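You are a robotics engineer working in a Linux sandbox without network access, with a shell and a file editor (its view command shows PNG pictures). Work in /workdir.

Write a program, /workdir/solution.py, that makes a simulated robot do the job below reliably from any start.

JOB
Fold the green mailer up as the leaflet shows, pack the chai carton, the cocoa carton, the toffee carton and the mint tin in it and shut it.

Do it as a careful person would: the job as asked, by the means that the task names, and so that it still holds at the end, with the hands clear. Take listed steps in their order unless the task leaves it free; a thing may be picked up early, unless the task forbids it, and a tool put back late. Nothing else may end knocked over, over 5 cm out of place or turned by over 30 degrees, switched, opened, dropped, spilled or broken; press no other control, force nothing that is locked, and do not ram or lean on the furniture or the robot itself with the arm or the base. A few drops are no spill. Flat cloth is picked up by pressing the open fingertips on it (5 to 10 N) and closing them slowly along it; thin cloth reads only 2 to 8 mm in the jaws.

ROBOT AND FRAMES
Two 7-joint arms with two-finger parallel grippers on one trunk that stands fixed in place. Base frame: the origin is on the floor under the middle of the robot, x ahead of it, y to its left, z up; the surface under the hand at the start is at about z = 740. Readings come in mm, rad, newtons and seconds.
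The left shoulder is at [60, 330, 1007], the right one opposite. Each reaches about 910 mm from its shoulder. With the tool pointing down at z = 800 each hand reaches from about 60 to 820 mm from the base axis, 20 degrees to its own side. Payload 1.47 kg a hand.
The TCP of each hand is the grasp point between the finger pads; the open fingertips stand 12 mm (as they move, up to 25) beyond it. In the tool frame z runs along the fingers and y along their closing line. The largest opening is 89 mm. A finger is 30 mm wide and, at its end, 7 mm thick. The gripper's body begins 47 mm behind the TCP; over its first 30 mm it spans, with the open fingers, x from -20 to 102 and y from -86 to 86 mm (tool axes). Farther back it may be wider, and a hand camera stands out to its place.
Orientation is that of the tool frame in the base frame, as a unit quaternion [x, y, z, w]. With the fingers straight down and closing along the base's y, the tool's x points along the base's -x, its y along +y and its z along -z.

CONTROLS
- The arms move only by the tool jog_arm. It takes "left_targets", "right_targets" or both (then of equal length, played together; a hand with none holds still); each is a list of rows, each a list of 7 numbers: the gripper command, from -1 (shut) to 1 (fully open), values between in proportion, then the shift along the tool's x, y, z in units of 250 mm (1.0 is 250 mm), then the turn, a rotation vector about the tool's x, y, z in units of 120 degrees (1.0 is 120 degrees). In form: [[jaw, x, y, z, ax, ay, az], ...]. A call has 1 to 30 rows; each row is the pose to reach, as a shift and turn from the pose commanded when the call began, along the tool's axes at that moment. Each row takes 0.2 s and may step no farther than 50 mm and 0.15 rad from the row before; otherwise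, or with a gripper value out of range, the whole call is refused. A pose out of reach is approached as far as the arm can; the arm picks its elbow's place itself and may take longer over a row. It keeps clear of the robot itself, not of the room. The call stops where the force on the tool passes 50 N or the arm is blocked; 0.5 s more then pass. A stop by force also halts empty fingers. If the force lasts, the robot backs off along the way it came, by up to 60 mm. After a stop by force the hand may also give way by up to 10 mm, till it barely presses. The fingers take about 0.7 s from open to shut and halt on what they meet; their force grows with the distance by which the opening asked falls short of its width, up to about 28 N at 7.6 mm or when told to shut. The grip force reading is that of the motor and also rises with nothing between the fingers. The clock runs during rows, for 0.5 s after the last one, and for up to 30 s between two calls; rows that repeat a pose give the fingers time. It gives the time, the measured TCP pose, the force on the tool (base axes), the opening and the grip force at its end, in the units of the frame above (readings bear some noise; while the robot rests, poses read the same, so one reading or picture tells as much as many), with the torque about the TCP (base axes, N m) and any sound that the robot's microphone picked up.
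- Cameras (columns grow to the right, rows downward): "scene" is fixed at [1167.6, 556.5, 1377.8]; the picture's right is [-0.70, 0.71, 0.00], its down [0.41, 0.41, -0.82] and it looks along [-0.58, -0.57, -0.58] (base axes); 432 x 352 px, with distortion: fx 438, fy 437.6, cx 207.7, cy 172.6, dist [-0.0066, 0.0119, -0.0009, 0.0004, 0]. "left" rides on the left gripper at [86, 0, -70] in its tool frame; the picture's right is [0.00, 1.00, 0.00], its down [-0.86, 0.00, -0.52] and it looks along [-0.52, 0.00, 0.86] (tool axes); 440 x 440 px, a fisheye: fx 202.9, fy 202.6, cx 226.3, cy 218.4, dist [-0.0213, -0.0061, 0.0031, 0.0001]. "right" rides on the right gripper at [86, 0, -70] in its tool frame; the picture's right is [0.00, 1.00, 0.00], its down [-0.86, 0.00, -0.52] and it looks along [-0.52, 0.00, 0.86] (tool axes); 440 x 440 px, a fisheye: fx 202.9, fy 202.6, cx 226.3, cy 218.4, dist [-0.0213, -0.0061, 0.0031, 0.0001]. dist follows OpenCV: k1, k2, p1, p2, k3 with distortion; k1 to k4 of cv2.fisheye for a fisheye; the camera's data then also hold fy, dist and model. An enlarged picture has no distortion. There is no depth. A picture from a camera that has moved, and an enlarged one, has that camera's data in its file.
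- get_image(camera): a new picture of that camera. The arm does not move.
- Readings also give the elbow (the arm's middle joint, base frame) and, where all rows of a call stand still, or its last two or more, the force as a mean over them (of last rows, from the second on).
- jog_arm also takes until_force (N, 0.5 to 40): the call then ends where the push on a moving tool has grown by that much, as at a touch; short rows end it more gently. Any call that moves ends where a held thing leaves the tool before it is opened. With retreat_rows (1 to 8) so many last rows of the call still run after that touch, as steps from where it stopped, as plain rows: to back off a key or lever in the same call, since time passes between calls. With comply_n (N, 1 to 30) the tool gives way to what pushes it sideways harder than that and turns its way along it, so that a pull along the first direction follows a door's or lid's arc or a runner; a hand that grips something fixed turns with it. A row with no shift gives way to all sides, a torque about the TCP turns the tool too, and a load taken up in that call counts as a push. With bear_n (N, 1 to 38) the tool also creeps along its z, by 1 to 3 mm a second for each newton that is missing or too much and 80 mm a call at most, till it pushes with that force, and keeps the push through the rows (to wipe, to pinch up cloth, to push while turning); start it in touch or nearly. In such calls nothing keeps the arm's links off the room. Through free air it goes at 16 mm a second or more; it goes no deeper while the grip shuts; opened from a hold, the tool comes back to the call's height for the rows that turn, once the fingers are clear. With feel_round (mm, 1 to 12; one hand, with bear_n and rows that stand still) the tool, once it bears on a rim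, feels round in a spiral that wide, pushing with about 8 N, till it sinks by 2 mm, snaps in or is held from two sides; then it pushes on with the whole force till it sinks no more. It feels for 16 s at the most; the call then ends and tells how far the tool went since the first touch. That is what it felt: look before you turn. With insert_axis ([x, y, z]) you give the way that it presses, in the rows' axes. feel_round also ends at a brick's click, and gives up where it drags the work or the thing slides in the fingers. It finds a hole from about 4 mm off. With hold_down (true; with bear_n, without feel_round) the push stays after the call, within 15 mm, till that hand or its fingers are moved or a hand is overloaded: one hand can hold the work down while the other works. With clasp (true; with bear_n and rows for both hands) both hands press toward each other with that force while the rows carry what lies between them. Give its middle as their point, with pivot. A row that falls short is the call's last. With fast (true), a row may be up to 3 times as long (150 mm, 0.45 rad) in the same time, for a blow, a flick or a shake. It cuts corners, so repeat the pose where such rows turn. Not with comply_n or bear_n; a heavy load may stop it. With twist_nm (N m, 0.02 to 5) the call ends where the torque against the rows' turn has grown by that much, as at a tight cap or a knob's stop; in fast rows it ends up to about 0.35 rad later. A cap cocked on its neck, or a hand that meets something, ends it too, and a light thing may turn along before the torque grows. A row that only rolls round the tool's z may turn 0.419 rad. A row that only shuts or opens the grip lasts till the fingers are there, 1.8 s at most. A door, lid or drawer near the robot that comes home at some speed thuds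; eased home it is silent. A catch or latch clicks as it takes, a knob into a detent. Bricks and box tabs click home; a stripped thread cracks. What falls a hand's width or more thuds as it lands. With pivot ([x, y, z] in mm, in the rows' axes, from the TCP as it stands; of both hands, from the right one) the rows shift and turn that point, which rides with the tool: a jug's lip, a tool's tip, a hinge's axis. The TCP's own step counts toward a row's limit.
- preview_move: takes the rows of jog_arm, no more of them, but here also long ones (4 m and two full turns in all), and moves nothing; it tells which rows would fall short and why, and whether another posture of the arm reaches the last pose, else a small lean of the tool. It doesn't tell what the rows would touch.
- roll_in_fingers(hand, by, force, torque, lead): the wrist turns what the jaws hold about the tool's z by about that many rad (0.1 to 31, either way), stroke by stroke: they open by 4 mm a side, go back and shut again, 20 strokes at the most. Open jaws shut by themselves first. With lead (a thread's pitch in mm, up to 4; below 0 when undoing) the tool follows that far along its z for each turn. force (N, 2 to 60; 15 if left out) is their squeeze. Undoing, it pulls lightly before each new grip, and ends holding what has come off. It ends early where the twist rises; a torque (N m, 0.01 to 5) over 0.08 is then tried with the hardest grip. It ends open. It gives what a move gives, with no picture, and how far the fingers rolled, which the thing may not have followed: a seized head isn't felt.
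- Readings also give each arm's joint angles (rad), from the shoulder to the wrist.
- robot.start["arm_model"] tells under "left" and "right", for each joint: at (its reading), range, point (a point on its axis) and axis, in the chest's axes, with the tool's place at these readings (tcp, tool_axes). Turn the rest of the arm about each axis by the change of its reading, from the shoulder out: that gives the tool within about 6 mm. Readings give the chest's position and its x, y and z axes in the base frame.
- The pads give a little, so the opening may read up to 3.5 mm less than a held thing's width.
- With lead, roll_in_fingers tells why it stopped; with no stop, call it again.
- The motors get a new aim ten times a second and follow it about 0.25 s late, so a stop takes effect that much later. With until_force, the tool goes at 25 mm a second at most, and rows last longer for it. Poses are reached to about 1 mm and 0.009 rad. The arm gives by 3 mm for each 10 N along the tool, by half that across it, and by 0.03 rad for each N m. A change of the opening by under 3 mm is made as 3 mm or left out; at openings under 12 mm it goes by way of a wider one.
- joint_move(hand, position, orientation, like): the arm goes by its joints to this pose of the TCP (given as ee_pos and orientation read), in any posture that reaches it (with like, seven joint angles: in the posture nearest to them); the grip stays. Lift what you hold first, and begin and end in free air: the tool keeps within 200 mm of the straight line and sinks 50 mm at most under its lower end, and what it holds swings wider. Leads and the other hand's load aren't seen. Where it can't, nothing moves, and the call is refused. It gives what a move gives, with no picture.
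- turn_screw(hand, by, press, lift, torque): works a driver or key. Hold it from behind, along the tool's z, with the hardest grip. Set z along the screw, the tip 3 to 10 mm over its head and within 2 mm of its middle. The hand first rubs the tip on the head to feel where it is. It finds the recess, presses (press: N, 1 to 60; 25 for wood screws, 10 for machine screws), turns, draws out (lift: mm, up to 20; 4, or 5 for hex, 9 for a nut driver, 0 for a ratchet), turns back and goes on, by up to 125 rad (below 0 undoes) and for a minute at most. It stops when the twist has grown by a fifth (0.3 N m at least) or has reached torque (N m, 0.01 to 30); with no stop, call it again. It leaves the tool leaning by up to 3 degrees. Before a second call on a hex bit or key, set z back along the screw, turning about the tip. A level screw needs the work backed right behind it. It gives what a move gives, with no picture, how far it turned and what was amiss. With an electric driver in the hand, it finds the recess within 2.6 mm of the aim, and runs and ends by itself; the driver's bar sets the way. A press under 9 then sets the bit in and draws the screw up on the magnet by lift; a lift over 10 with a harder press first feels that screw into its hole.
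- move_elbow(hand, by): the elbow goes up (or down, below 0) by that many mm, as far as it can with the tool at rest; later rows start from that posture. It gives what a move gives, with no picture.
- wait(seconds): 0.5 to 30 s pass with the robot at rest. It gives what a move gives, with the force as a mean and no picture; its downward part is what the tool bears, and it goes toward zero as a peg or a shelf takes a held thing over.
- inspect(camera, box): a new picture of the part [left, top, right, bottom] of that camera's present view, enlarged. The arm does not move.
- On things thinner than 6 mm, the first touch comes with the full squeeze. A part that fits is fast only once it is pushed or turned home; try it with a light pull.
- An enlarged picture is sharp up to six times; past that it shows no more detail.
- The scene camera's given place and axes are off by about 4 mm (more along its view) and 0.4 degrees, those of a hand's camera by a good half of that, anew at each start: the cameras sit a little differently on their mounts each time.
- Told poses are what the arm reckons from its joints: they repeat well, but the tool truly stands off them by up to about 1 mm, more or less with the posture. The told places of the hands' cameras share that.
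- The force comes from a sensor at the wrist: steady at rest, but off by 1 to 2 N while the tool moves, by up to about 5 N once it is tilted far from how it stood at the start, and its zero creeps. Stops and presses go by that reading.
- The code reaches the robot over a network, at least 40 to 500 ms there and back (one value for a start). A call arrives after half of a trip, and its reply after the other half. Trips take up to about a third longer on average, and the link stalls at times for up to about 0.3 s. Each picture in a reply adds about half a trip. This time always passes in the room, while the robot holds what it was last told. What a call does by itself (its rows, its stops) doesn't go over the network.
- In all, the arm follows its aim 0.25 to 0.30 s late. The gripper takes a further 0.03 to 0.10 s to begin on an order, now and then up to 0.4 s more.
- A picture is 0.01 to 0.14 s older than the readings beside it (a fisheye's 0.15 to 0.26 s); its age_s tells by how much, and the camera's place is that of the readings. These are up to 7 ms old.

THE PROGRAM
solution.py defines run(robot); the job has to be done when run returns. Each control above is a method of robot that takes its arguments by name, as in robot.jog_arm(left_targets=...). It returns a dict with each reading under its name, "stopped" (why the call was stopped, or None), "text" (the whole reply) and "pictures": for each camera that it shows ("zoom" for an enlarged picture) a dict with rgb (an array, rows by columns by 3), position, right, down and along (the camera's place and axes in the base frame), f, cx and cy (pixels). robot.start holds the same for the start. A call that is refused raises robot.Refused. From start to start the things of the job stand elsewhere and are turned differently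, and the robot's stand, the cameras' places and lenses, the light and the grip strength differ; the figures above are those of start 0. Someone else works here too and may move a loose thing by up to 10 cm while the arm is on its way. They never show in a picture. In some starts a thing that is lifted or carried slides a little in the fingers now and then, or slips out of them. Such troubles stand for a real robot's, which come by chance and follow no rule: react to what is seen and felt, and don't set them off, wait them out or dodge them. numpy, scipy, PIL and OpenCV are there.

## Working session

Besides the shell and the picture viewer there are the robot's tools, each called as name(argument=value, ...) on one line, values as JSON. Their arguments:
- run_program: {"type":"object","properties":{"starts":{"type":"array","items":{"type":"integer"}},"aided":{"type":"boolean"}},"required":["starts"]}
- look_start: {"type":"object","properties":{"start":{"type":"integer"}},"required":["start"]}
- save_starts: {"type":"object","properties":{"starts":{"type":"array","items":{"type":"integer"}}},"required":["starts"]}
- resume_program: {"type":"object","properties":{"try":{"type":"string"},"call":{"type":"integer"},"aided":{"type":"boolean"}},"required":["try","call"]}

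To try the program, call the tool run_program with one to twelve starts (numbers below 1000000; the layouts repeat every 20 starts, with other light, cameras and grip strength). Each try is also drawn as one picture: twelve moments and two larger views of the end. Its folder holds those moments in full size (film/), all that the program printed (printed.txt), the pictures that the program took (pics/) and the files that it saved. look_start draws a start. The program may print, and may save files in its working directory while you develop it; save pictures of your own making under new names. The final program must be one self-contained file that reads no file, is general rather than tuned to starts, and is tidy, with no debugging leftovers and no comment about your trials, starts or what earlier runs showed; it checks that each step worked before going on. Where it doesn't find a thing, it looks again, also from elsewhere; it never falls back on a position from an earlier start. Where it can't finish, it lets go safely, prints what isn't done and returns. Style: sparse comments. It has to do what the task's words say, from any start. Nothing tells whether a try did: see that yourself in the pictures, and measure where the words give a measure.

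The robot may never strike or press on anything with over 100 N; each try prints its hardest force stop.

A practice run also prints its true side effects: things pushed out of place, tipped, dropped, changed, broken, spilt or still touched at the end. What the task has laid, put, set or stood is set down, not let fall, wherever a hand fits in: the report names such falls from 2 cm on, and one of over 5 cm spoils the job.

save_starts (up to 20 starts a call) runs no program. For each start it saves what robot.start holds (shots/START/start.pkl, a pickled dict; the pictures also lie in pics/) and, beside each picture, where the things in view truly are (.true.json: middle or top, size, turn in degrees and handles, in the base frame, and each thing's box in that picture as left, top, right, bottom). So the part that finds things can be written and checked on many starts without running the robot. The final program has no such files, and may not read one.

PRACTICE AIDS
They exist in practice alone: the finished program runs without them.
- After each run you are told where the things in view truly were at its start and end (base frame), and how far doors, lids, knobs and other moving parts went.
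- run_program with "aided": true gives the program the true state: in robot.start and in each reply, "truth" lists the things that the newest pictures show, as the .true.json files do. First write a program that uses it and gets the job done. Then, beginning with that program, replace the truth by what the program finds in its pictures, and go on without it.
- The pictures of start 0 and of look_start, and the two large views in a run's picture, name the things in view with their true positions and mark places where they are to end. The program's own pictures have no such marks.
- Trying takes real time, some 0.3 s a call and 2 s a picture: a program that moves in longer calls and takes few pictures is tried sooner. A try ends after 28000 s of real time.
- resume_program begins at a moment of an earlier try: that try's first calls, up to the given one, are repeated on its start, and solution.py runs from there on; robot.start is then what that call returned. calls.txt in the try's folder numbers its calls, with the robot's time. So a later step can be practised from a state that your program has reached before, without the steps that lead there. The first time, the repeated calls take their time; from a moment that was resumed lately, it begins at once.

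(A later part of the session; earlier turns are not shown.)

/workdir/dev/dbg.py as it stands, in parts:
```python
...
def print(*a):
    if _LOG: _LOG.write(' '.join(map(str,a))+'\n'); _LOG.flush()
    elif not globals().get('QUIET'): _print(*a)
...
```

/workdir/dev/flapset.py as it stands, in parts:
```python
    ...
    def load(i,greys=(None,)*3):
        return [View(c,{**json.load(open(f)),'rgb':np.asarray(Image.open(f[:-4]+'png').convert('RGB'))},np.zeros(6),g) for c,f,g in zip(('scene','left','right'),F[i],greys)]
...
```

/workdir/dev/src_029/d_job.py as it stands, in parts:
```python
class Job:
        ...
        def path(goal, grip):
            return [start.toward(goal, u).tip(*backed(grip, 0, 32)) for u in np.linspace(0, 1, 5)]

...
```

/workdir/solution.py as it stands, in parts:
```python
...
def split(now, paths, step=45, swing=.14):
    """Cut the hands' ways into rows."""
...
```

run_program(starts=[4010,4011,4012,4013,4014,4015,4016,4017,4018,4019])

```text
start 4010: the program ran to its end; ended at 865 s after 458 calls; force stops 0; side effects: none; picture: runs/049_start4010/film.png
truly, at the start (base frame, mm): green mailer middle [629.0, 88.0, 741.0], turned 48.0 degrees; chai carton middle [877.0, 187.0, 751.0], turned 166.0 degrees; green mailer inside top [626.0, 90.0, 743.0], turned 48.0 degrees; cocoa carton middle [823.0, -1.0, 750.0], turned 124.0 degrees; toffee carton middle [803.0, -198.0, 750.0], turned 148.0 degrees; mint tin middle [747.0, -95.0, 749.0], turned -2.0 degrees; green mailer left lid wing middle [445.0, 122.0, 741.0], turned to 0.0 degrees (shut 90.0, open 0.0); green mailer tuck flap middle [455.0, 245.0, 741.0], turned to -0.0 degrees (shut 90.0, open 0.0); green mailer lid middle [511.0, 195.0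, 741.0], turned to -0.0 degrees (shut 90.0, open 0.0); green mailer left back ear middle [498.0, 61.0, 741.0], turned to 0.0 degrees (shut 90.0, open 0.0); green mailer back wall middle [569.0, 142.0, 741.0], turned to -0.0 degrees (shut 90.0, open 0.0); green mailer right lid wing middle [576.0, 268.0, 741.0], turned to 0.0 degrees (shut 90.0, open 0.0); green mailer left outer wall middle [550.0, 1.0, 741.0], turned to -0.0 degrees (shut 90.0, open 0.0); green mailer right back ear middle [642.0, 220.0, 741.0], turned to 0.0 degrees (shut 90.0, open 0.0); green mailer left wall top middle [528.0, -23.0, 741.0], turned to -0.0 degrees (shut 90.0, open 0.0); leaflet middle [530.0, -343.0, 873.0], turned -179.0 degrees
truly, at the end (base frame, mm): green mailer right wall top middle [472.0, 199.0, 799.0], turned to 93.1 degrees (shut 90.0, open 0.0); leaflet middle [530.0, -343.0, 873.0], turned -179.0 degrees; green mailer right outer wall middle [472.0, 202.0, 771.0], turned to 89.5 degrees (shut 90.0, open 0.0); green mailer lid middle [470.0, 113.0, 797.0], turned to 91.2 degrees (shut 90.0, open 0.0); green mailer front wall middle [522.0, 112.0, 770.0], turned to 89.3 degrees (shut 90.0, open 0.0); green mailer left wall top middle [469.0, 28.0, 800.0], turned to 88.3 degrees (shut 90.0, open 0.0); green mailer left inner wall middle [469.0, 32.0, 772.0], turned to 91.0 degrees (shut 90.0, open 0.0); green mailer left outer wall middle [469.0, 25.0, 771.0], turned to 89.5 degrees (shut 90.0, open 0.0)
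truly, parts that move: green mailer left lid wing turns from 90 (shut) to 0 (open) degrees: 0 at the start, 0 to 163.1 on the way, 94.1 at the end; green mailer tuck flap turns from 90 (shut) to 0 (open) degrees: -0 at the start, -0 to 123.4 on the way, 88.3 at the end; green mailer lid turns from 90 (shut) to 0 (open) degrees: -0 at the start, -0.9 to 91.3 on the way, 91.2 at the end; green mailer left back ear turns from 90 (shut) to 0 (open) degrees: 0 at the start, -1.4 to 157.4 on the way, 89.5 at the end; green mailer back wall turns from 90 (shut) to 0 (open) degrees: -0 at the start, -0.1 to 136.3 on the way, 91.1 at the end; green mailer right lid wing turns from 90 (shut) to 0 (open) degrees: 0 at the start, 0 to 163.4 on the way, 94.1 at the end; green mailer left outer wall turns from 90 (shut) to 0 (open) degrees: -0 at the start, -0 to 90.5 on the way, 89.5 at the end; green mailer right back ear turns from 90 (shut) to 0 (open) degrees: 0 at the start, -0.9 to 159.6 on the way, 89.5 at the end
The mailer is folded, packed and shut.

start 4011: the program ran to its end; ended at 788 s after 445 calls; force stops 0; side effects: none; picture: runs/049_start4011/film.png
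truly, at the start (base frame, mm): green mailer middle [519.0, 27.0, 741.0], turned -176.0 degrees; chai carton middle [895.0, 85.0, 751.0], turned -79.0 degrees; green mailer inside top [519.0, 23.0, 743.0], turned -176.0 degrees; cocoa carton middle [817.0, 12.0, 750.0], turned 172.0 degrees; toffee carton middle [723.0, -213.0, 750.0], turned -119.0 degrees; mint tin middle [707.0, -91.0, 749.0], turned -19.0 degrees; green mailer front wall middle [513.0, 107.0, 741.0], turned to 0.0 degrees (shut 90.0, open 0.0); green mailer right front ear middle [406.0, 98.0, 741.0], turned to -0.0 degrees (shut 90.0, open 0.0); green mailer right lid wing middle [433.0, -140.0, 741.0], turned to 0.0 degrees (shut 90.0, open 0.0); green mailer tuck flap middle [536.0, -207.0, 741.0], turned to -0.0 degrees (shut 90.0, open 0.0); green mailer lid middle [530.0, -132.0, 741.0], turned to -0.0 degrees (shut 90.0, open 0.0); green mailer left front ear middle [620.0, 113.0, 741.0], turned to -0.0 degrees (shut 90.0, open 0.0); green mailer right back ear middle [417.0, -60.0, 741.0], turned to 0.0 degrees (shut 90.0, open 0.0); green mailer right outer wall middle [402.0, 18.0, 741.0], turned to -0.0 degrees (shut 90.0, open 0.0); green mailer right wall top middle [369.0, 16.0, 741.0], turned to -0.0 degrees (shut 90.0, open 0.0); green mailer back wall middle [525.0, -54.0, 741.0], turned to -0.0 degrees (shut 90.0, open 0.0)
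truly, at the end (base frame, mm): green mailer right wall top middle [485.0, 98.0, 800.0], turned to 90.2 degrees (shut 90.0, open 0.0); leaflet middle [582.0, -430.0, 873.0], turned 179.0 degrees; green mailer right outer wall middle [485.0, 101.0, 771.0], turned to 89.5 degrees (shut 90.0, open 0.0); green mailer right lid wing middle [484.0, 88.0, 777.0], turned to 94.5 degrees (shut 90.0, open 0.0); green mailer lid middle [484.0, 13.0, 798.0], turned to 91.1 degrees (shut 90.0, open 0.0); green mailer front wall middle [536.0, 13.0, 770.0], turned to 89.3 degrees (shut 90.0, open 0.0); green mailer back wall middle [434.0, 13.0, 771.0], turned to 91.1 degrees (shut 90.0, open 0.0); green mailer left wall top middle [485.0, -72.0, 800.0], turned to 88.3 degrees (shut 90.0, open 0.0); green mailer left inner wall middle [485.0, -69.0, 772.0], turned to 90.9 degrees (shut 90.0, open 0.0); green mailer left outer wall middle [485.0, -76.0, 771.0], turned to 89.5 degrees (shut 90.0, open 0.0)
truly, parts that move: green mailer front wall turns from 90 (shut) to 0 (open) degrees: 0 at the start, -0.1 to 148.4 on the way, 89.3 at the end; green mailer right front ear turns from 90 (shut) to 0 (open) degrees: -0 at the start, -27.8 to 161.3 on the way, 89.4 at the end; green mailer right lid wing turns from 90 (shut) to 0 (open) degrees: 0 at the start, 0 to 163.5 on the way, 94.5 at the end; green mailer tuck flap turns from 90 (shut) to 0 (open) degrees: -0 at the start, -0.7 to 122.8 on the way, 88.4 at the end; green mailer lid turns from 90 (shut) to 0 (open) degrees: -0 at the start, -0.8 to 91.2 on the way, 91.1 at the end; green mailer left front ear turns from 90 (shut) to 0 (open) degrees: -0 at the start, -27.8 to 156.2 on the way, 89.4 at the end; green mailer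 right back ear turns from 90 (shut) to 0 (open) degrees: 0 at the start, -0.9 to 155.6 on the way, 90 at the end; green mailer right outer wall turns from 90 (shut) to 0 (open) degrees: -0 at the start, -4.4 to 90.5 on the way, 89.5 at the end
The mailer is folded, packed and shut.

start 4012: the program ran to its end; ended at 767 s after 486 calls; force stops 0; side effects: none; picture: runs/049_start4012/film.png
truly, at the start (base frame, mm): green mailer middle [610.0, 74.0, 741.0], turned 67.0 degrees; chai carton middle [813.0, 168.0, 751.0], turned 165.0 degrees; green mailer inside top [606.0, 75.0, 743.0], turned 67.0 degrees; cocoa carton middle [811.0, 38.0, 750.0], turned 162.0 degrees; toffee carton middle [776.0, -57.0, 750.0], turned 162.0 degrees; mint tin middle [743.0, -146.0, 749.0], turned -93.0 degrees; leaflet middle [579.0, -322.0, 873.0], turned -178.0 degrees; green mailer left inner wall middle [538.0, -93.0, 741.0], turned to -0.0 degrees (shut 90.0, open 0.0); green mailer left wall top middle [550.0, -64.0, 741.0], turned to -0.0 degrees (shut 90.0, open 0.0); green mailer left outer wall middle [563.0, -34.0, 741.0], turned to -0.0 degrees (shut 90.0, open 0.0); green mailer left front ear middle [640.0, -56.0, 741.0], turned to -0.0 degrees (shut 90.0, open 0.0); green mailer left back ear middle [495.0, 7.0, 741.0], turned to 0.0 degrees (shut 90.0, open 0.0); green mailer tuck flap middle [394.0, 167.0, 741.0], turned to -0.0 degrees (shut 90.0, open 0.0); green mailer lid middle [463.0, 137.0, 741.0], turned to -0.0 degrees (shut 90.0, open 0.0); green mailer right lid wing middle [502.0, 227.0, 741.0], turned to 0.0 degrees (shut 90.0, open 0.0); green mailer left lid wing middle [424.0, 47.0, 741.0], turned to 0.0 degrees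 (shut 90.0, open 0.0)
truly, at the end (base frame, mm): leaflet middle [579.0, -322.0, 873.0], turned -178.0 degrees; green mailer right wall top middle [472.0, 203.0, 799.0], turned to 91.4 degrees (shut 90.0, open 0.0); green mailer right outer wall middle [472.0, 206.0, 771.0], turned to 89.5 degrees (shut 90.0, open 0.0); green mailer lid middle [472.0, 118.0, 798.0], turned to 90.8 degrees (shut 90.0, open 0.0); green mailer front wall middle [524.0, 117.0, 770.0], turned to 89.3 degrees (shut 90.0, open 0.0); green mailer left wall top middle [472.0, 32.0, 800.0], turned to 89.8 degrees (shut 90.0, open 0.0); green mailer left inner wall middle [472.0, 36.0, 771.0], turned to 89.5 degrees (shut 90.0, open 0.0); green mailer left outer wall middle [472.0, 29.0, 771.0], turned to 89.5 degrees (shut 90.0, open 0.0)
truly, parts that move: green mailer left inner wall turns from 90 (shut) to 0 (open) degrees: -0 at the start, -0 to 109.3 on the way, 89.5 at the end; green mailer left wall top turns from 90 (shut) to 0 (open) degrees: -0 at the start, -0 to 95.5 on the way, 89.8 at the end; green mailer left outer wall turns from 90 (shut) to 0 (open) degrees: -0 at the start, -0.2 to 90.5 on the way, 89.5 at the end; green mailer left front ear turns from 90 (shut) to 0 (open) degrees: -0 at the start, -27.8 to 156.5 on the way, 89.4 at the end; green mailer left back ear turns from 90 (shut) to 0 (open) degrees: 0 at the start, -1.3 to 159.9 on the way, 89.5 at the end; green mailer tuck flap turns from 90 (shut) to 0 (open) degrees: -0 at the start, -0 to 123.2 on the way, 88.7 at the end; green mailer lid turns from 90 (shut) to 0 (open) degrees: -0 at the start, -0.8 to 90.9 on the way, 90.8 at the end; green mailer right lid wing turns from 90 (shut) to 0 (open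) degrees: 0 at the start, 0 to 163 on the way, 93.1 at the end
The mailer is folded, packed and shut.

start 4013: the program ran to its end; ended at 850 s after 416 calls; force stops 0; side effects: none; picture: runs/049_start4013/film.png
truly, at the start (base frame, mm): green mailer middle [500.0, 158.0, 741.0], turned -178.0 degrees; chai carton middle [818.0, 135.0, 751.0], turned -131.0 degrees; green mailer inside top [500.0, 154.0, 743.0], turned -178.0 degrees; cocoa carton middle [672.0, -167.0, 750.0], turned -156.0 degrees; toffee carton middle [842.0, -145.0, 750.0], turned -173.0 degrees; mint tin middle [718.0, 16.0, 749.0], turned 24.0 degrees; green mailer right front ear middle [389.0, 233.0, 741.0], turned to -0.0 degrees (shut 90.0, open 0.0); green mailer right outer wall middle [383.0, 153.0, 741.0], turned to -0.0 degrees (shut 90.0, open 0.0); green mailer right wall top middle [350.0, 152.0, 741.0], turned to -0.0 degrees (shut 90.0, open 0.0); green mailer front wall middle [497.0, 238.0, 741.0], turned to -0.0 degrees (shut 90.0, open 0.0); green mailer right inner wall middle [319.0, 151.0, 741.0], turned to -0.0 degrees (shut 90.0, open 0.0); green mailer right back ear middle [396.0, 75.0, 741.0], turned to 0.0 degrees (shut 90.0, open 0.0); leaflet middle [597.0, -337.0, 873.0], turned 177.0 degrees; green mailer back wall middle [503.0, 78.0, 741.0], turned to -0.0 degrees (shut 90.0, open 0.0); green mailer tuck flap middle [510.0, -76.0, 741.0], turned to -0.0 degrees (shut 90.0, open 0.0); green mailer left front ear middle [604.0, 242.0, 741.0], turned to -0.0 degrees (shut 90.0, open 0.0)
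truly, at the end (base frame, mm): leaflet middle [597.0, -337.0, 873.0], turned 177.0 degrees; green mailer right wall top middle [471.0, 197.0, 800.0], turned to 90.1 degrees (shut 90.0, open 0.0); green mailer right outer wall middle [471.0, 201.0, 771.0], turned to 89.5 degrees (shut 90.0, open 0.0); green mailer lid middle [471.0, 112.0, 798.0], turned to 90.9 degrees (shut 90.0, open 0.0); green mailer front wall middle [524.0, 112.0, 770.0], turned to 89.3 degrees (shut 90.0, open 0.0); green mailer left wall top middle [472.0, 27.0, 800.0], turned to 88.0 degrees (shut 90.0, open 0.0); green mailer left inner wall middle [472.0, 31.0, 772.0], turned to 91.2 degrees (shut 90.0, open 0.0); green mailer left outer wall middle [472.0, 23.0, 771.0], turned to 89.5 degrees (shut 90.0, open 0.0)
truly, parts that move: green mailer right front ear turns from 90 (shut) to 0 (open) degrees: -0 at the start, -27.8 to 160.9 on the way, 89.4 at the end; green mailer right outer wall turns from 90 (shut) to 0 (open) degrees: -0 at the start, -4.3 to 90.5 on the way, 89.5 at the end; green mailer right wall top turns from 90 (shut) to 0 (open) degrees: -0 at the start, -1.3 to 99.3 on the way, 90.1 at the end; green mailer front wall turns from 90 (shut) to 0 (open) degrees: -0 at the start, -0 to 148.3 on the way, 89.3 at the end; green mailer right inner wall turns from 90 (shut) to 0 (open) degrees: -0 at the start, -0.9 to 108.7 on the way, 89.2 at the end; green mailer right back ear turns from 90 (shut) to 0 (open) degrees: 0 at the start, -0.8 to 156.6 on the way, 89.8 at the end; green mailer back wall turns from 90 (shut) to 0 (open) degrees: -0 at the start, -0 to 136.3 on the way, 91.1 at the end; green mailer tuck flap turns from 90 (shut) to 0 (open) degrees: -0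 at the start, -0 to 122.6 on the way, 88.6 at the end
The mailer is folded, packed and shut.

start 4014: the program ran to its end; ended at 835 s after 559 calls; force stops 0; side effects: none; picture: runs/049_start4014/film.png
truly, at the start (base frame, mm): green mailer middle [535.0, 80.0, 741.0], turned -169.0 degrees; chai carton middle [807.0, -165.0, 751.0], turned -14.0 degrees; green mailer inside top [536.0, 76.0, 743.0], turned -169.0 degrees; cocoa carton middle [815.0, 82.0, 750.0], turned -63.0 degrees; toffee carton middle [850.0, 178.0, 750.0], turned -92.0 degrees; mint tin middle [796.0, -40.0, 749.0], turned 173.0 degrees; green mailer right front ear middle [415.0, 137.0, 741.0], turned to -0.0 degrees (shut 90.0, open 0.0); green mailer right lid wing middle [470.0, -95.0, 741.0], turned to 0.0 degrees (shut 90.0, open 0.0); green mailer front wall middle [520.0, 159.0, 741.0], turned to 0.0 degrees (shut 90.0, open 0.0); green mailer right outer wall middle [420.0, 58.0, 741.0], turned to -0.0 degrees (shut 90.0, open 0.0); leaflet middle [556.0, -337.0, 873.0], turned -176.0 degrees; green mailer right back ear middle [445.0, -18.0, 741.0], turned to 0.0 degrees (shut 90.0, open 0.0); green mailer right wall top middle [388.0, 52.0, 741.0], turned to -0.0 degrees (shut 90.0, open 0.0); green mailer lid middle [566.0, -77.0, 741.0], turned to -0.0 degrees (shut 90.0, open 0.0); green mailer right inner wall middle [357.0, 46.0, 741.0], turned to -0.0 degrees (shut 90.0, open 0.0); green mailer tuck flap middle [580.0, -150.0, 741.0], turned to -0.0 degrees (shut 90.0, open 0.0)
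truly, at the end (base frame, mm): green mailer right wall top middle [474.0, 198.0, 800.0], turned to 89.9 degrees (shut 90.0, open 0.0); leaflet middle [556.0, -337.0, 873.0], turned -176.0 degrees; green mailer right outer wall middle [474.0, 201.0, 771.0], turned to 89.5 degrees (shut 90.0, open 0.0); green mailer right lid wing middle [473.0, 188.0, 777.0], turned to 93.5 degrees (shut 90.0, open 0.0); green mailer lid middle [472.0, 113.0, 798.0], turned to 90.9 degrees (shut 90.0, open 0.0); green mailer front wall middle [524.0, 112.0, 770.0], turned to 89.2 degrees (shut 90.0, open 0.0); green mailer left wall top middle [471.0, 27.0, 800.0], turned to 87.9 degrees (shut 90.0, open 0.0); green mailer left inner wall middle [471.0, 31.0, 772.0], turned to 91.4 degrees (shut 90.0, open 0.0); green mailer left outer wall middle [471.0, 24.0, 771.0], turned to 89.5 degrees (shut 90.0, open 0.0)
truly, parts that move: green mailer right front ear turns from 90 (shut) to 0 (open) degrees: -0 at the start, -27.8 to 161.8 on the way, 89.4 at the end; green mailer right lid wing turns from 90 (shut) to 0 (open) degrees: 0 at the start, 0 to 163.9 on the way, 93.5 at the end; green mailer front wall turns from 90 (shut) to 0 (open) degrees: 0 at the start, 0 to 148.4 on the way, 89.2 at the end; green mailer right outer wall turns from 90 (shut) to 0 (open) degrees: -0 at the start, -4.4 to 90.5 on the way, 89.5 at the end; green mailer right back ear turns from 90 (shut) to 0 (open) degrees: 0 at the start, -1.1 to 159.3 on the way, 90 at the end; green mailer right wall top turns from 90 (shut) to 0 (open) degrees: -0 at the start, -1.4 to 99.3 on the way, 89.9 at the end; green mailer lid turns from 90 (shut) to 0 (open) degrees: -0 at the start, -1.2 to 90.9 on the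 way, 90.9 at the end; green mailer right inner wall turns from 90 (shut) to 0 (open) degrees: -0 at the start, -1 to 108.1 on the way, 89.4 at the end
The mailer is folded, packed and shut.

start 4015: the program ran to its end; ended at 769 s after 471 calls; force stops 0; side effects: none; picture: runs/049_start4015/film.png
truly, at the start (base frame, mm): green mailer middle [565.0, 4.0, 741.0], turned 41.0 degrees; chai carton middle [737.0, -76.0, 751.0], turned -86.0 degrees; green mailer inside top [562.0, 7.0, 743.0], turned 41.0 degrees; cocoa carton middle [814.0, -73.0, 750.0], turned 79.0 degrees; toffee carton middle [717.0, -267.0, 750.0], turned -94.0 degrees; mint tin middle [680.0, -164.0, 749.0], turned 36.0 degrees; green mailer lid middle [461.0, 124.0, 741.0], turned to -0.0 degrees (shut 90.0, open 0.0); green mailer tuck flap middle [411.0, 181.0, 741.0], turned to -0.0 degrees (shut 90.0, open 0.0); green mailer left lid wing middle [386.0, 60.0, 741.0], turned to 0.0 degrees (shut 90.0, open 0.0); green mailer back wall middle [512.0, 65.0, 741.0], turned to -0.0 degrees (shut 90.0, open 0.0); green mailer right lid wing middle [534.0, 189.0, 741.0], turned to -0.0 degrees (shut 90.0, open 0.0); green mailer left back ear middle [432.0, -7.0, 741.0], turned to 0.0 degrees (shut 90.0, open 0.0); green mailer right back ear middle [594.0, 134.0, 741.0], turned to 0.0 degrees (shut 90.0, open 0.0); leaflet middle [513.0, -429.0, 873.0], turned 176.0 degrees; green mailer left outer wall middle [476.0, -73.0, 741.0], turned to -0.0 degrees (shut 90.0, open 0.0); green mailer right outer wall middle [654.0, 81.0, 741.0], turned to -0.0 degrees (shut 90.0, open 0.0)
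truly, at the end (base frame, mm): green mailer right wall top middle [485.0, 99.0, 799.0], turned to 90.5 degrees (shut 90.0, open 0.0); green mailer right outer wall middle [485.0, 103.0, 771.0], turned to 89.5 degrees (shut 90.0, open 0.0); leaflet middle [513.0, -429.0, 873.0], turned 176.0 degrees; green mailer right lid wing middle [484.0, 90.0, 776.0], turned to 93.4 degrees (shut 90.0, open 0.0); green mailer lid middle [484.0, 14.0, 797.0], turned to 91.2 degrees (shut 90.0, open 0.0); green mailer front wall middle [536.0, 14.0, 770.0], turned to 89.3 degrees (shut 90.0, open 0.0); green mailer left wall top middle [484.0, -71.0, 800.0], turned to 88.3 degrees (shut 90.0, open 0.0); green mailer left inner wall middle [484.0, -67.0, 772.0], turned to 91.0 degrees (shut 90.0, open 0.0); green mailer left outer wall middle [484.0, -74.0, 771.0], turned to 89.5 degrees (shut 90.0, open 0.0)
truly, parts that move: green mailer lid turns from 90 (shut) to 0 (open) degrees: -0 at the start, -0.8 to 91.2 on the way, 91.2 at the end; green mailer tuck flap turns from 90 (shut) to 0 (open) degrees: -0 at the start, -0.2 to 122.4 on the way, 88.3 at the end; green mailer left lid wing turns from 90 (shut) to 0 (open) degrees: 0 at the start, 0 to 163.2 on the way, 93.6 at the end; green mailer back wall turns from 90 (shut) to 0 (open) degrees: -0 at the start, -0 to 136.1 on the way, 91.1 at the end; green mailer right lid wing turns from 90 (shut) to 0 (open) degrees: -0 at the start, -0 to 163.1 on the way, 93.4 at the end; green mailer left back ear turns from 90 (shut) to 0 (open) degrees: 0 at the start, -1.4 to 155.7 on the way, 89.5 at the end; green mailer right back ear turns from 90 (shut) to 0 (open) degrees: 0 at the start, -0.6 to 155 on the way, 89.9 at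 the end; green mailer left outer wall turns from 90 (shut) to 0 (open) degrees: -0 at the start, -0.2 to 90.5 on the way, 89.5 at the end
The mailer is folded, packed and shut.

start 4016: the program ran to its end; ended at 815 s after 491 calls; force stops 0; side effects: none; picture: runs/049_start4016/film.png
truly, at the start (base frame, mm): green mailer middle [623.0, 38.0, 741.0], turned 101.0 degrees; chai carton middle [850.0, 76.0, 751.0], turned 135.0 degrees; green mailer inside top [619.0, 37.0, 743.0], turned 101.0 degrees; cocoa carton middle [792.0, -52.0, 750.0], turned -126.0 degrees; toffee carton middle [923.0, 232.0, 750.0], turned -65.0 degrees; mint tin middle [860.0, -184.0, 749.0], turned 154.0 degrees; leaflet middle [588.0, -276.0, 873.0], turned 177.0 degrees; green mailer right inner wall middle [588.0, 216.0, 741.0], turned to -0.0 degrees (shut 90.0, open 0.0); green mailer right back ear middle [524.0, 128.0, 741.0], turned to 0.0 degrees (shut 90.0, open 0.0); green mailer right wall top middle [594.0, 185.0, 741.0], turned to -0.0 degrees (shut 90.0, open 0.0); green mailer right lid wing middle [447.0, 103.0, 741.0], turned to 0.0 degrees (shut 90.0, open 0.0); green mailer right outer wall middle [600.0, 153.0, 741.0], turned to -0.0 degrees (shut 90.0, open 0.0); green mailer left lid wing middle [485.0, -89.0, 741.0], turned to 0.0 degrees (shut 90.0, open 0.0); green mailer left back ear middle [566.0, -83.0, 741.0], turned to 0.0 degrees (shut 90.0, open 0.0); green mailer tuck flap middle [392.0, -7.0, 741.0], turned to -0.0 degrees (shut 90.0, open 0.0); green mailer right front ear middle [680.0, 158.0, 741.0], turned to -0.0 degrees (shut 90.0, open 0.0)
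truly, at the end (base frame, mm): leaflet middle [588.0, -276.0, 873.0], turned 177.0 degrees; green mailer right wall top middle [470.0, 219.0, 799.0], turned to 91.4 degrees (shut 90.0, open 0.0); green mailer right outer wall middle [470.0, 222.0, 771.0], turned to 89.5 degrees (shut 90.0, open 0.0); green mailer lid middle [470.0, 134.0, 798.0], turned to 91.0 degrees (shut 90.0, open 0.0); green mailer front wall middle [523.0, 134.0, 770.0], turned to 89.3 degrees (shut 90.0, open 0.0); green mailer left wall top middle [471.0, 49.0, 800.0], turned to 87.0 degrees (shut 90.0, open 0.0); green mailer left inner wall middle [471.0, 52.0, 772.0], turned to 92.3 degrees (shut 90.0, open 0.0)
truly, parts that move: green mailer right inner wall turns from 90 (shut) to 0 (open) degrees: -0 at the start, -1 to 107.8 on the way, 87.9 at the end; green mailer right back ear turns from 90 (shut) to 0 (open) degrees: 0 at the start, -0.8 to 156.8 on the way, 89.6 at the end; green mailer right wall top turns from 90 (shut) to 0 (open) degrees: -0 at the start, -1.3 to 98.9 on the way, 91.4 at the end; green mailer right lid wing turns from 90 (shut) to 0 (open) degrees: 0 at the start, 0 to 165.6 on the way, 94.9 at the end; green mailer right outer wall turns from 90 (shut) to 0 (open) degrees: -0 at the start, -4.2 to 90.5 on the way, 89.5 at the end; green mailer left lid wing turns from 90 (shut) to 0 (open) degrees: 0 at the start, 0 to 165.7 on the way, 95.6 at the end; green mailer left back ear turns from 90 (shut) to 0 (open) degrees: 0 at the start, -1.3 to 156.3 on the way, 89.5 at the end; green mailer tuck flap turns from 90 (shut) to 0 (open) degrees: -0 at the start, -0.1 to 123.2 on the way, 88.6 at the end
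The mailer is folded, packed and shut.

start 4017: the program ran to its end; ended at 683 s after 438 calls; force stops 0; side effects: none; picture: runs/049_start4017/film.png
truly, at the start (base frame, mm): green mailer middle [447.0, 65.0, 741.0], turned 157.0 degrees; chai carton middle [767.0, 6.0, 751.0], turned 3.0 degrees; green mailer inside top [446.0, 61.0, 743.0], turned 157.0 degrees; cocoa carton middle [664.0, -119.0, 750.0], turned 152.0 degrees; toffee carton middle [817.0, -86.0, 750.0], turned 84.0 degrees; mint tin middle [674.0, 156.0, 749.0], turned 37.0 degrees; green mailer right front ear middle [379.0, 179.0, 741.0], turned to -0.0 degrees (shut 90.0, open 0.0); green mailer front wall middle [478.0, 139.0, 741.0], turned to 0.0 degrees (shut 90.0, open 0.0); leaflet middle [613.0, -301.0, 873.0], turned -179.0 degrees; green mailer tuck flap middle [356.0, -152.0, 741.0], turned to -0.0 degrees (shut 90.0, open 0.0); green mailer left lid wing middle [476.0, -121.0, 741.0], turned to 0.0 degrees (shut 90.0, open 0.0); green mailer right outer wall middle [339.0, 110.0, 741.0], turned to -0.0 degrees (shut 90.0, open 0.0); green mailer left front ear middle [577.0, 96.0, 741.0], turned to -0.0 degrees (shut 90.0, open 0.0); green mailer lid middle [386.0, -82.0, 741.0], turned to -0.0 degrees (shut 90.0, open 0.0); green mailer right wall top middle [309.0, 123.0, 741.0], turned to -0.0 degrees (shut 90.0, open 0.0); green mailer right inner wall middle [280.0, 135.0, 741.0], turned to -0.0 degrees (shut 90.0, open 0.0)
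truly, at the end (base frame, mm): leaflet middle [613.0, -301.0, 873.0], turned -179.0 degrees; green mailer right wall top middle [465.0, 219.0, 799.0], turned to 91.0 degrees (shut 90.0, open 0.0); green mailer right outer wall middle [465.0, 222.0, 771.0], turned to 89.5 degrees (shut 90.0, open 0.0); green mailer right lid wing middle [464.0, 209.0, 777.0], turned to 95.2 degrees (shut 90.0, open 0.0); green mailer lid middle [466.0, 134.0, 798.0], turned to 90.8 degrees (shut 90.0, open 0.0); green mailer front wall middle [519.0, 135.0, 770.0], turned to 89.3 degrees (shut 90.0, open 0.0); green mailer tuck flap middle [516.0, 135.0, 771.0], turned to 88.8 degrees (shut 90.0, open 0.0); green mailer left wall top middle [468.0, 49.0, 800.0], turned to 89.4 degrees (shut 90.0, open 0.0); cardamom pot middle [850.0, 155.0, 777.0], turned -171.0 degrees
truly, parts that move: green mailer right front ear turns from 90 (shut) to 0 (open) degrees: -0 at the start, -27.8 to 161.7 on the way, 89.4 at the end; green mailer front wall turns from 90 (shut) to 0 (open) degrees: 0 at the start, 0 to 148.4 on the way, 89.3 at the end; green mailer tuck flap turns from 90 (shut) to 0 (open) degrees: -0 at the start, -1.5 to 121.6 on the way, 88.8 at the end; green mailer left lid wing turns from 90 (shut) to 0 (open) degrees: 0 at the start, 0 to 164 on the way, 93.4 at the end; green mailer right outer wall turns from 90 (shut) to 0 (open) degrees: -0 at the start, -4.1 to 90.5 on the way, 89.5 at the end; green mailer left front ear turns from 90 (shut) to 0 (open) degrees: -0 at the start, -27.8 to 153.5 on the way, 89.4 at the end; green mailer lid turns from 90 (shut) to 0 (open) degrees: -0 at the start, -1.5 to 90.9 on the way, 90.8 at the end; green mailer right wall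 top turns from 90 (shut) to 0 (open) degrees: -0 at the start, -1.2 to 99.3 on the way, 91 at the end
The mailer is folded, packed and shut.

start 4018: the program ran to its end; ended at 799 s after 433 calls; force stops 0; side effects: none; picture: runs/049_start4018/film.png
truly, at the start (base frame, mm): green mailer middle [543.0, 45.0, 741.0], turned 178.0 degrees; chai carton middle [750.0, 139.0, 751.0], turned 95.0 degrees; green mailer inside top [543.0, 41.0, 743.0], turned 178.0 degrees; cocoa carton middle [807.0, -36.0, 750.0], turned 136.0 degrees; toffee carton middle [827.0, -174.0, 750.0], turned -116.0 degrees; mint tin middle [712.0, -78.0, 749.0], turned -126.0 degrees; leaflet middle [511.0, -338.0, 873.0], turned 177.0 degrees; green mailer right lid wing middle [439.0, -111.0, 741.0], turned to 0.0 degrees (shut 90.0, open 0.0); green mailer right front ear middle [439.0, 128.0, 741.0], turned to -0.0 degrees (shut 90.0, open 0.0); green mailer tuck flap middle [535.0, -190.0, 741.0], turned to -0.0 degrees (shut 90.0, open 0.0); green mailer lid middle [537.0, -115.0, 741.0], turned to -0.0 degrees (shut 90.0, open 0.0); green mailer right back ear middle [433.0, -31.0, 741.0], turned to 0.0 degrees (shut 90.0, open 0.0); green mailer front wall middle [546.0, 125.0, 741.0], turned to 0.0 degrees (shut 90.0, open 0.0); green mailer right wall top middle [393.0, 50.0, 741.0], turned to -0.0 degrees (shut 90.0, open 0.0); green mailer right outer wall middle [426.0, 49.0, 741.0], turned to -0.0 degrees (shut 90.0, open 0.0); green mailer right inner wall middle [362.0, 51.0, 741.0], turned to -0.0 degrees (shut 90.0, open 0.0)
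truly, at the end (base frame, mm): green mailer right wall top middle [473.0, 200.0, 800.0], turned to 89.9 degrees (shut 90.0, open 0.0); leaflet middle [511.0, -338.0, 873.0], turned 177.0 degrees; green mailer right outer wall middle [473.0, 204.0, 771.0], turned to 89.5 degrees (shut 90.0, open 0.0); green mailer right lid wing middle [472.0, 190.0, 776.0], turned to 94.8 degrees (shut 90.0, open 0.0); green mailer lid middle [472.0, 115.0, 797.0], turned to 91.4 degrees (shut 90.0, open 0.0); green mailer front wall middle [524.0, 115.0, 770.0], turned to 89.2 degrees (shut 90.0, open 0.0); green mailer left wall top middle [471.0, 30.0, 800.0], turned to 88.7 degrees (shut 90.0, open 0.0); green mailer left inner wall middle [471.0, 34.0, 771.0], turned to 90.6 degrees (shut 90.0, open 0.0); green mailer left outer wall middle [471.0, 27.0, 771.0], turned to 89.5 degrees (shut 90.0, open 0.0)
truly, parts that move: green mailer right lid wing turns from 90 (shut) to 0 (open) degrees: 0 at the start, 0 to 164.7 on the way, 94.8 at the end; green mailer right front ear turns from 90 (shut) to 0 (open) degrees: -0 at the start, -27.8 to 159.2 on the way, 89.4 at the end; green mailer tuck flap turns from 90 (shut) to 0 (open) degrees: -0 at the start, -0.2 to 122.5 on the way, 88.2 at the end; green mailer lid turns from 90 (shut) to 0 (open) degrees: -0 at the start, -0.7 to 91.4 on the way, 91.4 at the end; green mailer right back ear turns from 90 (shut) to 0 (open) degrees: 0 at the start, -0.8 to 157 on the way, 89.4 at the end; green mailer front wall turns from 90 (shut) to 0 (open) degrees: 0 at the start, 0 to 148.3 on the way, 89.2 at the end; green mailer right wall top turns from 90 (shut) to 0 (open) degrees: -0 at the start, -1.3 to 99.2 on the way, 89.9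 at the end; green mailer right outer wall turns from 90 (shut) to 0 (open) degrees: -0 at the start, -4.2 to 90.5 on the way, 89.5 at the end
The mailer is folded, packed and shut.

start 4019: the program ran to its end; ended at 724 s after 455 calls; force stops 0; side effects: none; picture: runs/049_start4019/film.png
truly, at the start (base frame, mm): green mailer middle [504.0, 48.0, 741.0], turned 148.0 degrees; chai carton middle [766.0, 135.0, 751.0], turned -157.0 degrees; green mailer inside top [502.0, 44.0, 743.0], turned 148.0 degrees; cocoa carton middle [679.0, 159.0, 750.0], turned -88.0 degrees; toffee carton middle [785.0, -103.0, 750.0], turned 154.0 degrees; mint tin middle [814.0, 41.0, 749.0], turned -12.0 degrees; leaflet middle [528.0, -313.0, 873.0], turned -176.0 degrees; green mailer left lid wing middle [501.0, -140.0, 741.0], turned to 0.0 degrees (shut 90.0, open 0.0); green mailer left back ear middle [552.0, -77.0, 741.0], turned to 0.0 degrees (shut 90.0, open 0.0); green mailer tuck flap middle [378.0, -150.0, 741.0], turned to -0.0 degrees (shut 90.0, open 0.0); green mailer lid middle [418.0, -87.0, 741.0], turned to -0.0 degrees (shut 90.0, open 0.0); green mailer right front ear middle [456.0, 172.0, 741.0], turned to -0.0 degrees (shut 90.0, open 0.0); green mailer left inner wall middle [657.0, -50.0, 741.0], turned to -0.0 degrees (shut 90.0, open 0.0); green mailer left wall top middle [630.0, -33.0, 741.0], turned to -0.0 degrees (shut 90.0, open 0.0); green mailer right wall top middle [378.0, 128.0, 741.0], turned to -0.0 degrees (shut 90.0, open 0.0); green mailer right outer wall middle [405.0, 111.0, 741.0], turned to -0.0 degrees (shut 90.0, open 0.0)
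truly, at the end (base frame, mm): green mailer middle [495.0, 115.0, 741.0], turned 90.0 degrees; green mailer right wall top middle [495.0, 201.0, 800.0], turned to 89.1 degrees (shut 90.0, open 0.0); leaflet middle [528.0, -313.0, 873.0], turned -176.0 degrees; green mailer right outer wall middle [495.0, 204.0, 771.0], turned to 89.5 degrees (shut 90.0, open 0.0); green mailer lid middle [495.0, 115.0, 798.0], turned to 90.9 degrees (shut 90.0, open 0.0); green mailer front wall middle [547.0, 115.0, 770.0], turned to 89.3 degrees (shut 90.0, open 0.0); green mailer back wall middle [444.0, 115.0, 771.0], turned to 91.1 degrees (shut 90.0, open 0.0); green mailer left wall top middle [495.0, 30.0, 799.0], turned to 91.3 degrees (shut 90.0, open 0.0); green mailer left inner wall middle [495.0, 34.0, 771.0], turned to 87.9 degrees (shut 90.0, open 0.0); green mailer left outer wall middle [495.0, 27.0, 771.0], turned to 89.5 degrees (shut 90.0, open 0.0)
truly, parts that move: green mailer left lid wing turns from 90 (shut) to 0 (open) degrees: 0 at the start, 0 to 162.3 on the way, 93.5 at the end; green mailer left back ear turns from 90 (shut) to 0 (open) degrees: 0 at the start, -1.3 to 153.9 on the way, 89.5 at the end; green mailer tuck flap turns from 90 (shut) to 0 (open) degrees: -0 at the start, -0 to 123.3 on the way, 88.7 at the end; green mailer lid turns from 90 (shut) to 0 (open) degrees: -0 at the start, -1.1 to 91 on the way, 90.9 at the end; green mailer right front ear turns from 90 (shut) to 0 (open) degrees: -0 at the start, -27.8 to 159.3 on the way, 89.4 at the end; green mailer left inner wall turns from 90 (shut) to 0 (open) degrees: -0 at the start, -0 to 109.5 on the way, 87.9 at the end; green mailer left wall top turns from 90 (shut) to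 0 (open) degrees: -0 at the start, -0 to 93.4 on the way, 91.3 at the end; green mailer right wall top turns from 90 (shut) to 0 (open) degrees: -0 at the start, -1.1 to 99.3 on the way, 89.1 at the end
The mailer is folded, packed and shut.
```

```bash
cd /workdir; cmp solution.py runs/049_start4010/solution.py && echo same; cat > /tmp/v3.py <<'EOF'
import glob,json,numpy as np
from PIL import Image,ImageDraw
w,h=280,170; W=Image.new('RGB',(w*5,h*6))
for k,d in enumerate(sorted(glob.glob('runs/049_*'))):
    n=d[-4:]
    J=[sorted(glob.glob(f'{d}/pics/*_{c}.json')) for c in('left','right')]
    ids=[int(x.split('/')[-1][:3])-1 for x in J[0]]
    P=[[json.load(open(x))['position'] for x in j] for j in J]
    s=[i for i,(l,r) in enumerate(zip(*P)) if i>8 and abs(l[1]-r[1]-260)<6 and abs(l[0]-r[0])<6 and abs(l[2]-r[2])<6 and l[0]>600]
    out,checks=[],[]
    for i in range(s[0],len(ids)):
        l,r=P[0][i],P[1][i]; c=int(l[2]>=r[2]); p=(l,r)[c]
        if i in s: out.append('SEARCH%d(prev %s%d)'%(ids[i],'LR'[int(P[0][i-1][2]>=P[1][i-1][2])],ids[i-1]))
        elif p[0]<625 and i<len(ids)-7 and p[2]>900: checks.append(J[c][i][:-4]+'png'); out.append('in'); last=i
    print(n,' '.join(out[1:]),'| looks after packing',len(ids)-1-last)
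    ims=[Image.open(f).convert('RGB').crop((85,120,365,290)) for f in(checks[1],checks[-1])]
    im=Image.open(J[0][-1][:-4]+'png').convert('RGB'); A=np.asarray(im).astype(int); v,u=[int(np.median(x)) for x in np.nonzero((A[...,1]>A[...,0]+15)&(A[...,1]>A[...,2]+5))]
    ims.append(im.crop((u-84,v-51,u+84,v+51)).resize((w,h),Image.LANCZOS))
    ImageDraw.Draw(ims[0]).text((3,3),n,fill=(255,0,0))
    for j,a in enumerate(ims): W.paste(a,(w*(k%5),h*(3*(k//5)+j)))
W.save('/tmp/verify.png')
EOF
python3 /tmp/v3.py
```

```text
same
4010 in in in in | looks after packing 7
4011 SEARCH221(prev R212) in in in in | looks after packing 7
4012 SEARCH245(prev R237) in in in in | looks after packing 7
4013 in SEARCH246(prev R238) in in in | looks after packing 7
4014 SEARCH265(prev R257) SEARCH305(prev R297) SEARCH328(prev L320) in SEARCH384(prev L376) in in in | looks after packing 7
4015 in in in SEARCH365(prev R356) in | looks after packing 7
4016 SEARCH255(prev R246) in in in in in | looks after packing 7
4017 SEARCH237(prev L229) in in in in | looks after packing 7
4018 in in in in | looks after packing 7
4019 in in in in | looks after packing 10
```

View /tmp/verify.png

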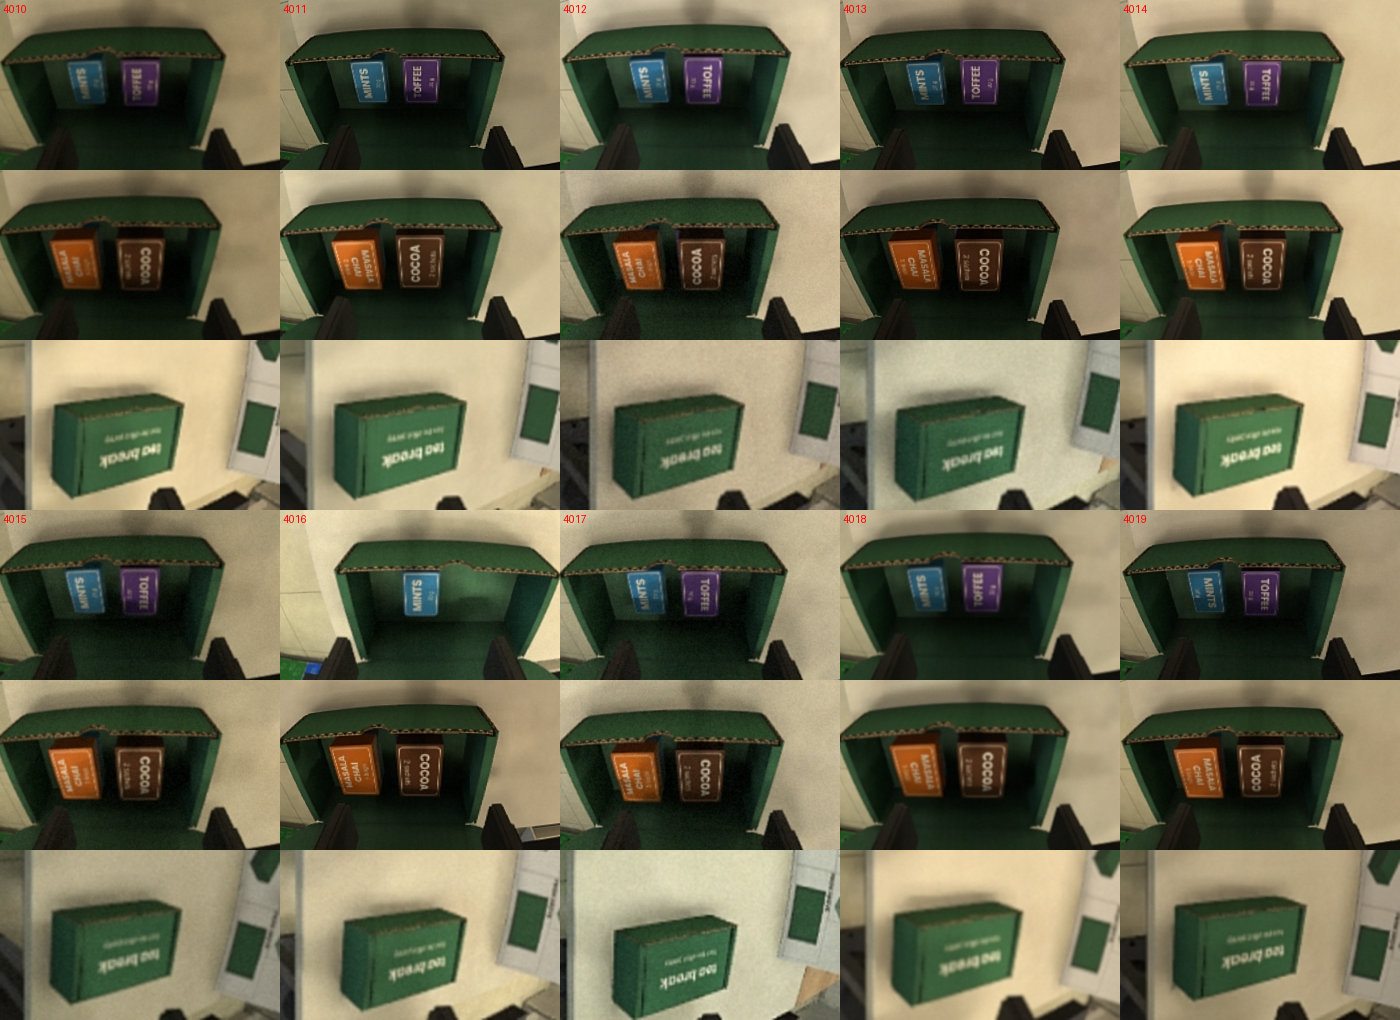

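```bash
cd /workdir && cat > /tmp/v4.py <<'EOF'
import os; os.environ['OMP_NUM_THREADS']=os.environ['OPENBLAS_NUM_THREADS']='1'
import sys; sys.path[:0]=['/workdir/dev','/workdir']
from flapset import *
from PIL import ImageDraw
C=[(4011,'R',212,221),(4012,'R',237,245),(4013,'R',238,246),(4014,'R',257,265),(4014,'R',297,305),(4014,'L',320,328),(4014,'L',376,384),(4015,'R',356,365),(4016,'R',246,255),(4017,'L',229,237)]
pic=lambda n,h,i:f'runs/049_start{n}/pics/%03d_%s.png'%(i+1+(h=='R'),'right' if h=='R' else 'left')
F=[(f'{n} {i}',pic(n,h,i)) for n,h,i,_ in C]
def seq(n):
    J=[sorted(glob.glob(f'runs/049_start{n}/pics/*_{c}.json')) for c in('left','right')]
    for l,r in zip(*J):
        a,b=[json.load(open(x))['position'] for x in(l,r)]; yield (l,a) if a[2]<b[2] else (r,b)
ins=[f for f,p in list(seq(4016))[:-7] if int(f.split('/')[-1][:3])>255 and p[0]<625 and p[2]>900]
F.append(('4016 toffee',ins[-3][:-4]+'png'))
T=list(seq(4019))[-11:]; print([(f.split('/')[-1][:5],round(p[0]),round(p[1])) for f,p in T])
F+=[('4019 '+f.split('/')[-1][:5],f[:-4]+'png') for f,p in T[1:8]]
S=250; W=Image.new('RGB',(S*6,S*3))
for k,(t,f) in enumerate(F):
    a=Image.open(f).convert('RGB').crop((55,40,395,380)).resize((S,S),Image.LANCZOS); ImageDraw.Draw(a).text((40,3),t,fill=(255,0,0)); W.paste(a,(S*(k%6),S*(k//6)))
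W.save('/tmp/verify.png')
EOF
python3 /tmp/v4.py
```

```text
[('359_l', 587, 88), ('368_r', 641, -7), ('382_r', 605, 30), ('391_r', 605, 30), ('397_r', 605, 30), ('411_l', 604, 200), ('421_r', 475, -151), ('444_l', 655, 396), ('448_l', 655, 396), ('454_r', 497, -150), ('486_l', 655, 396)]
```

View /tmp/verify.png

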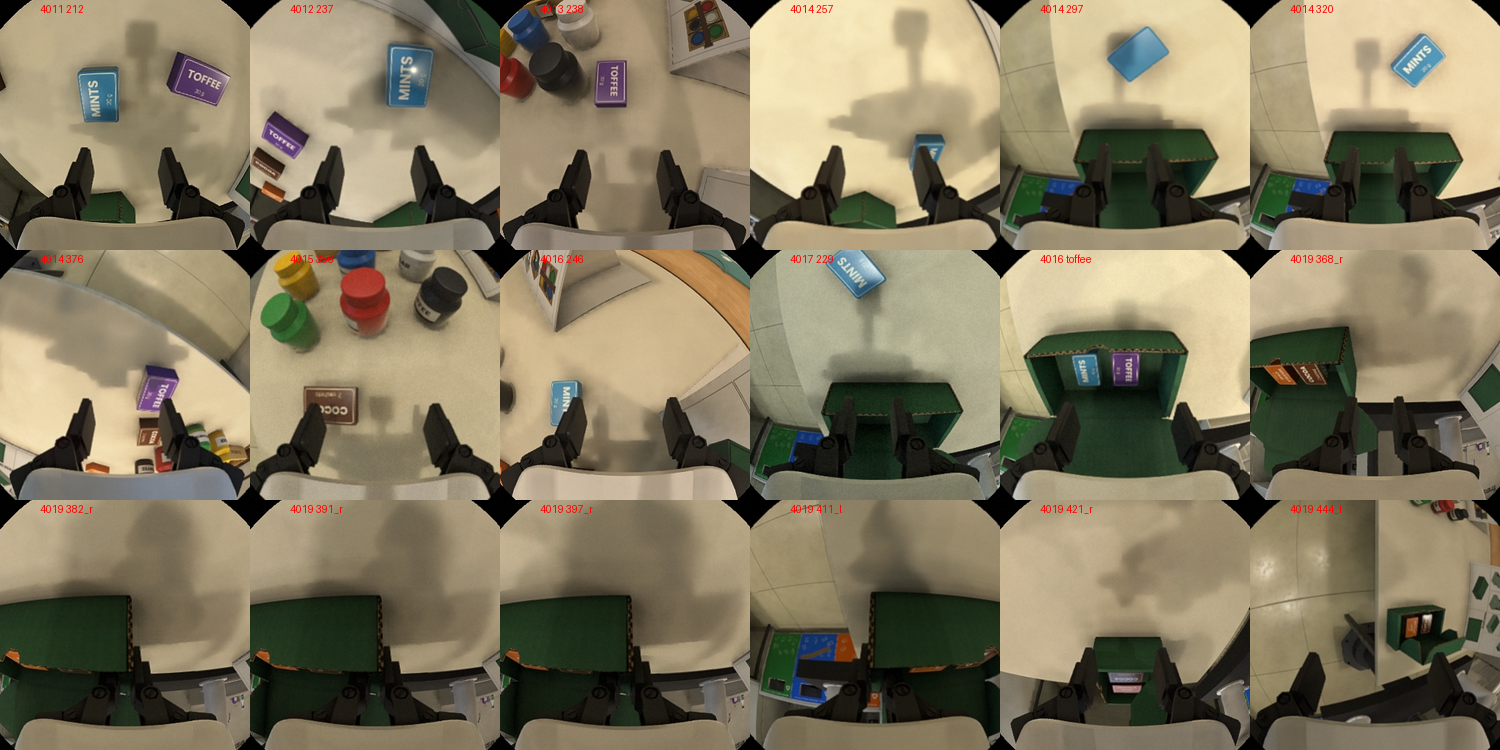

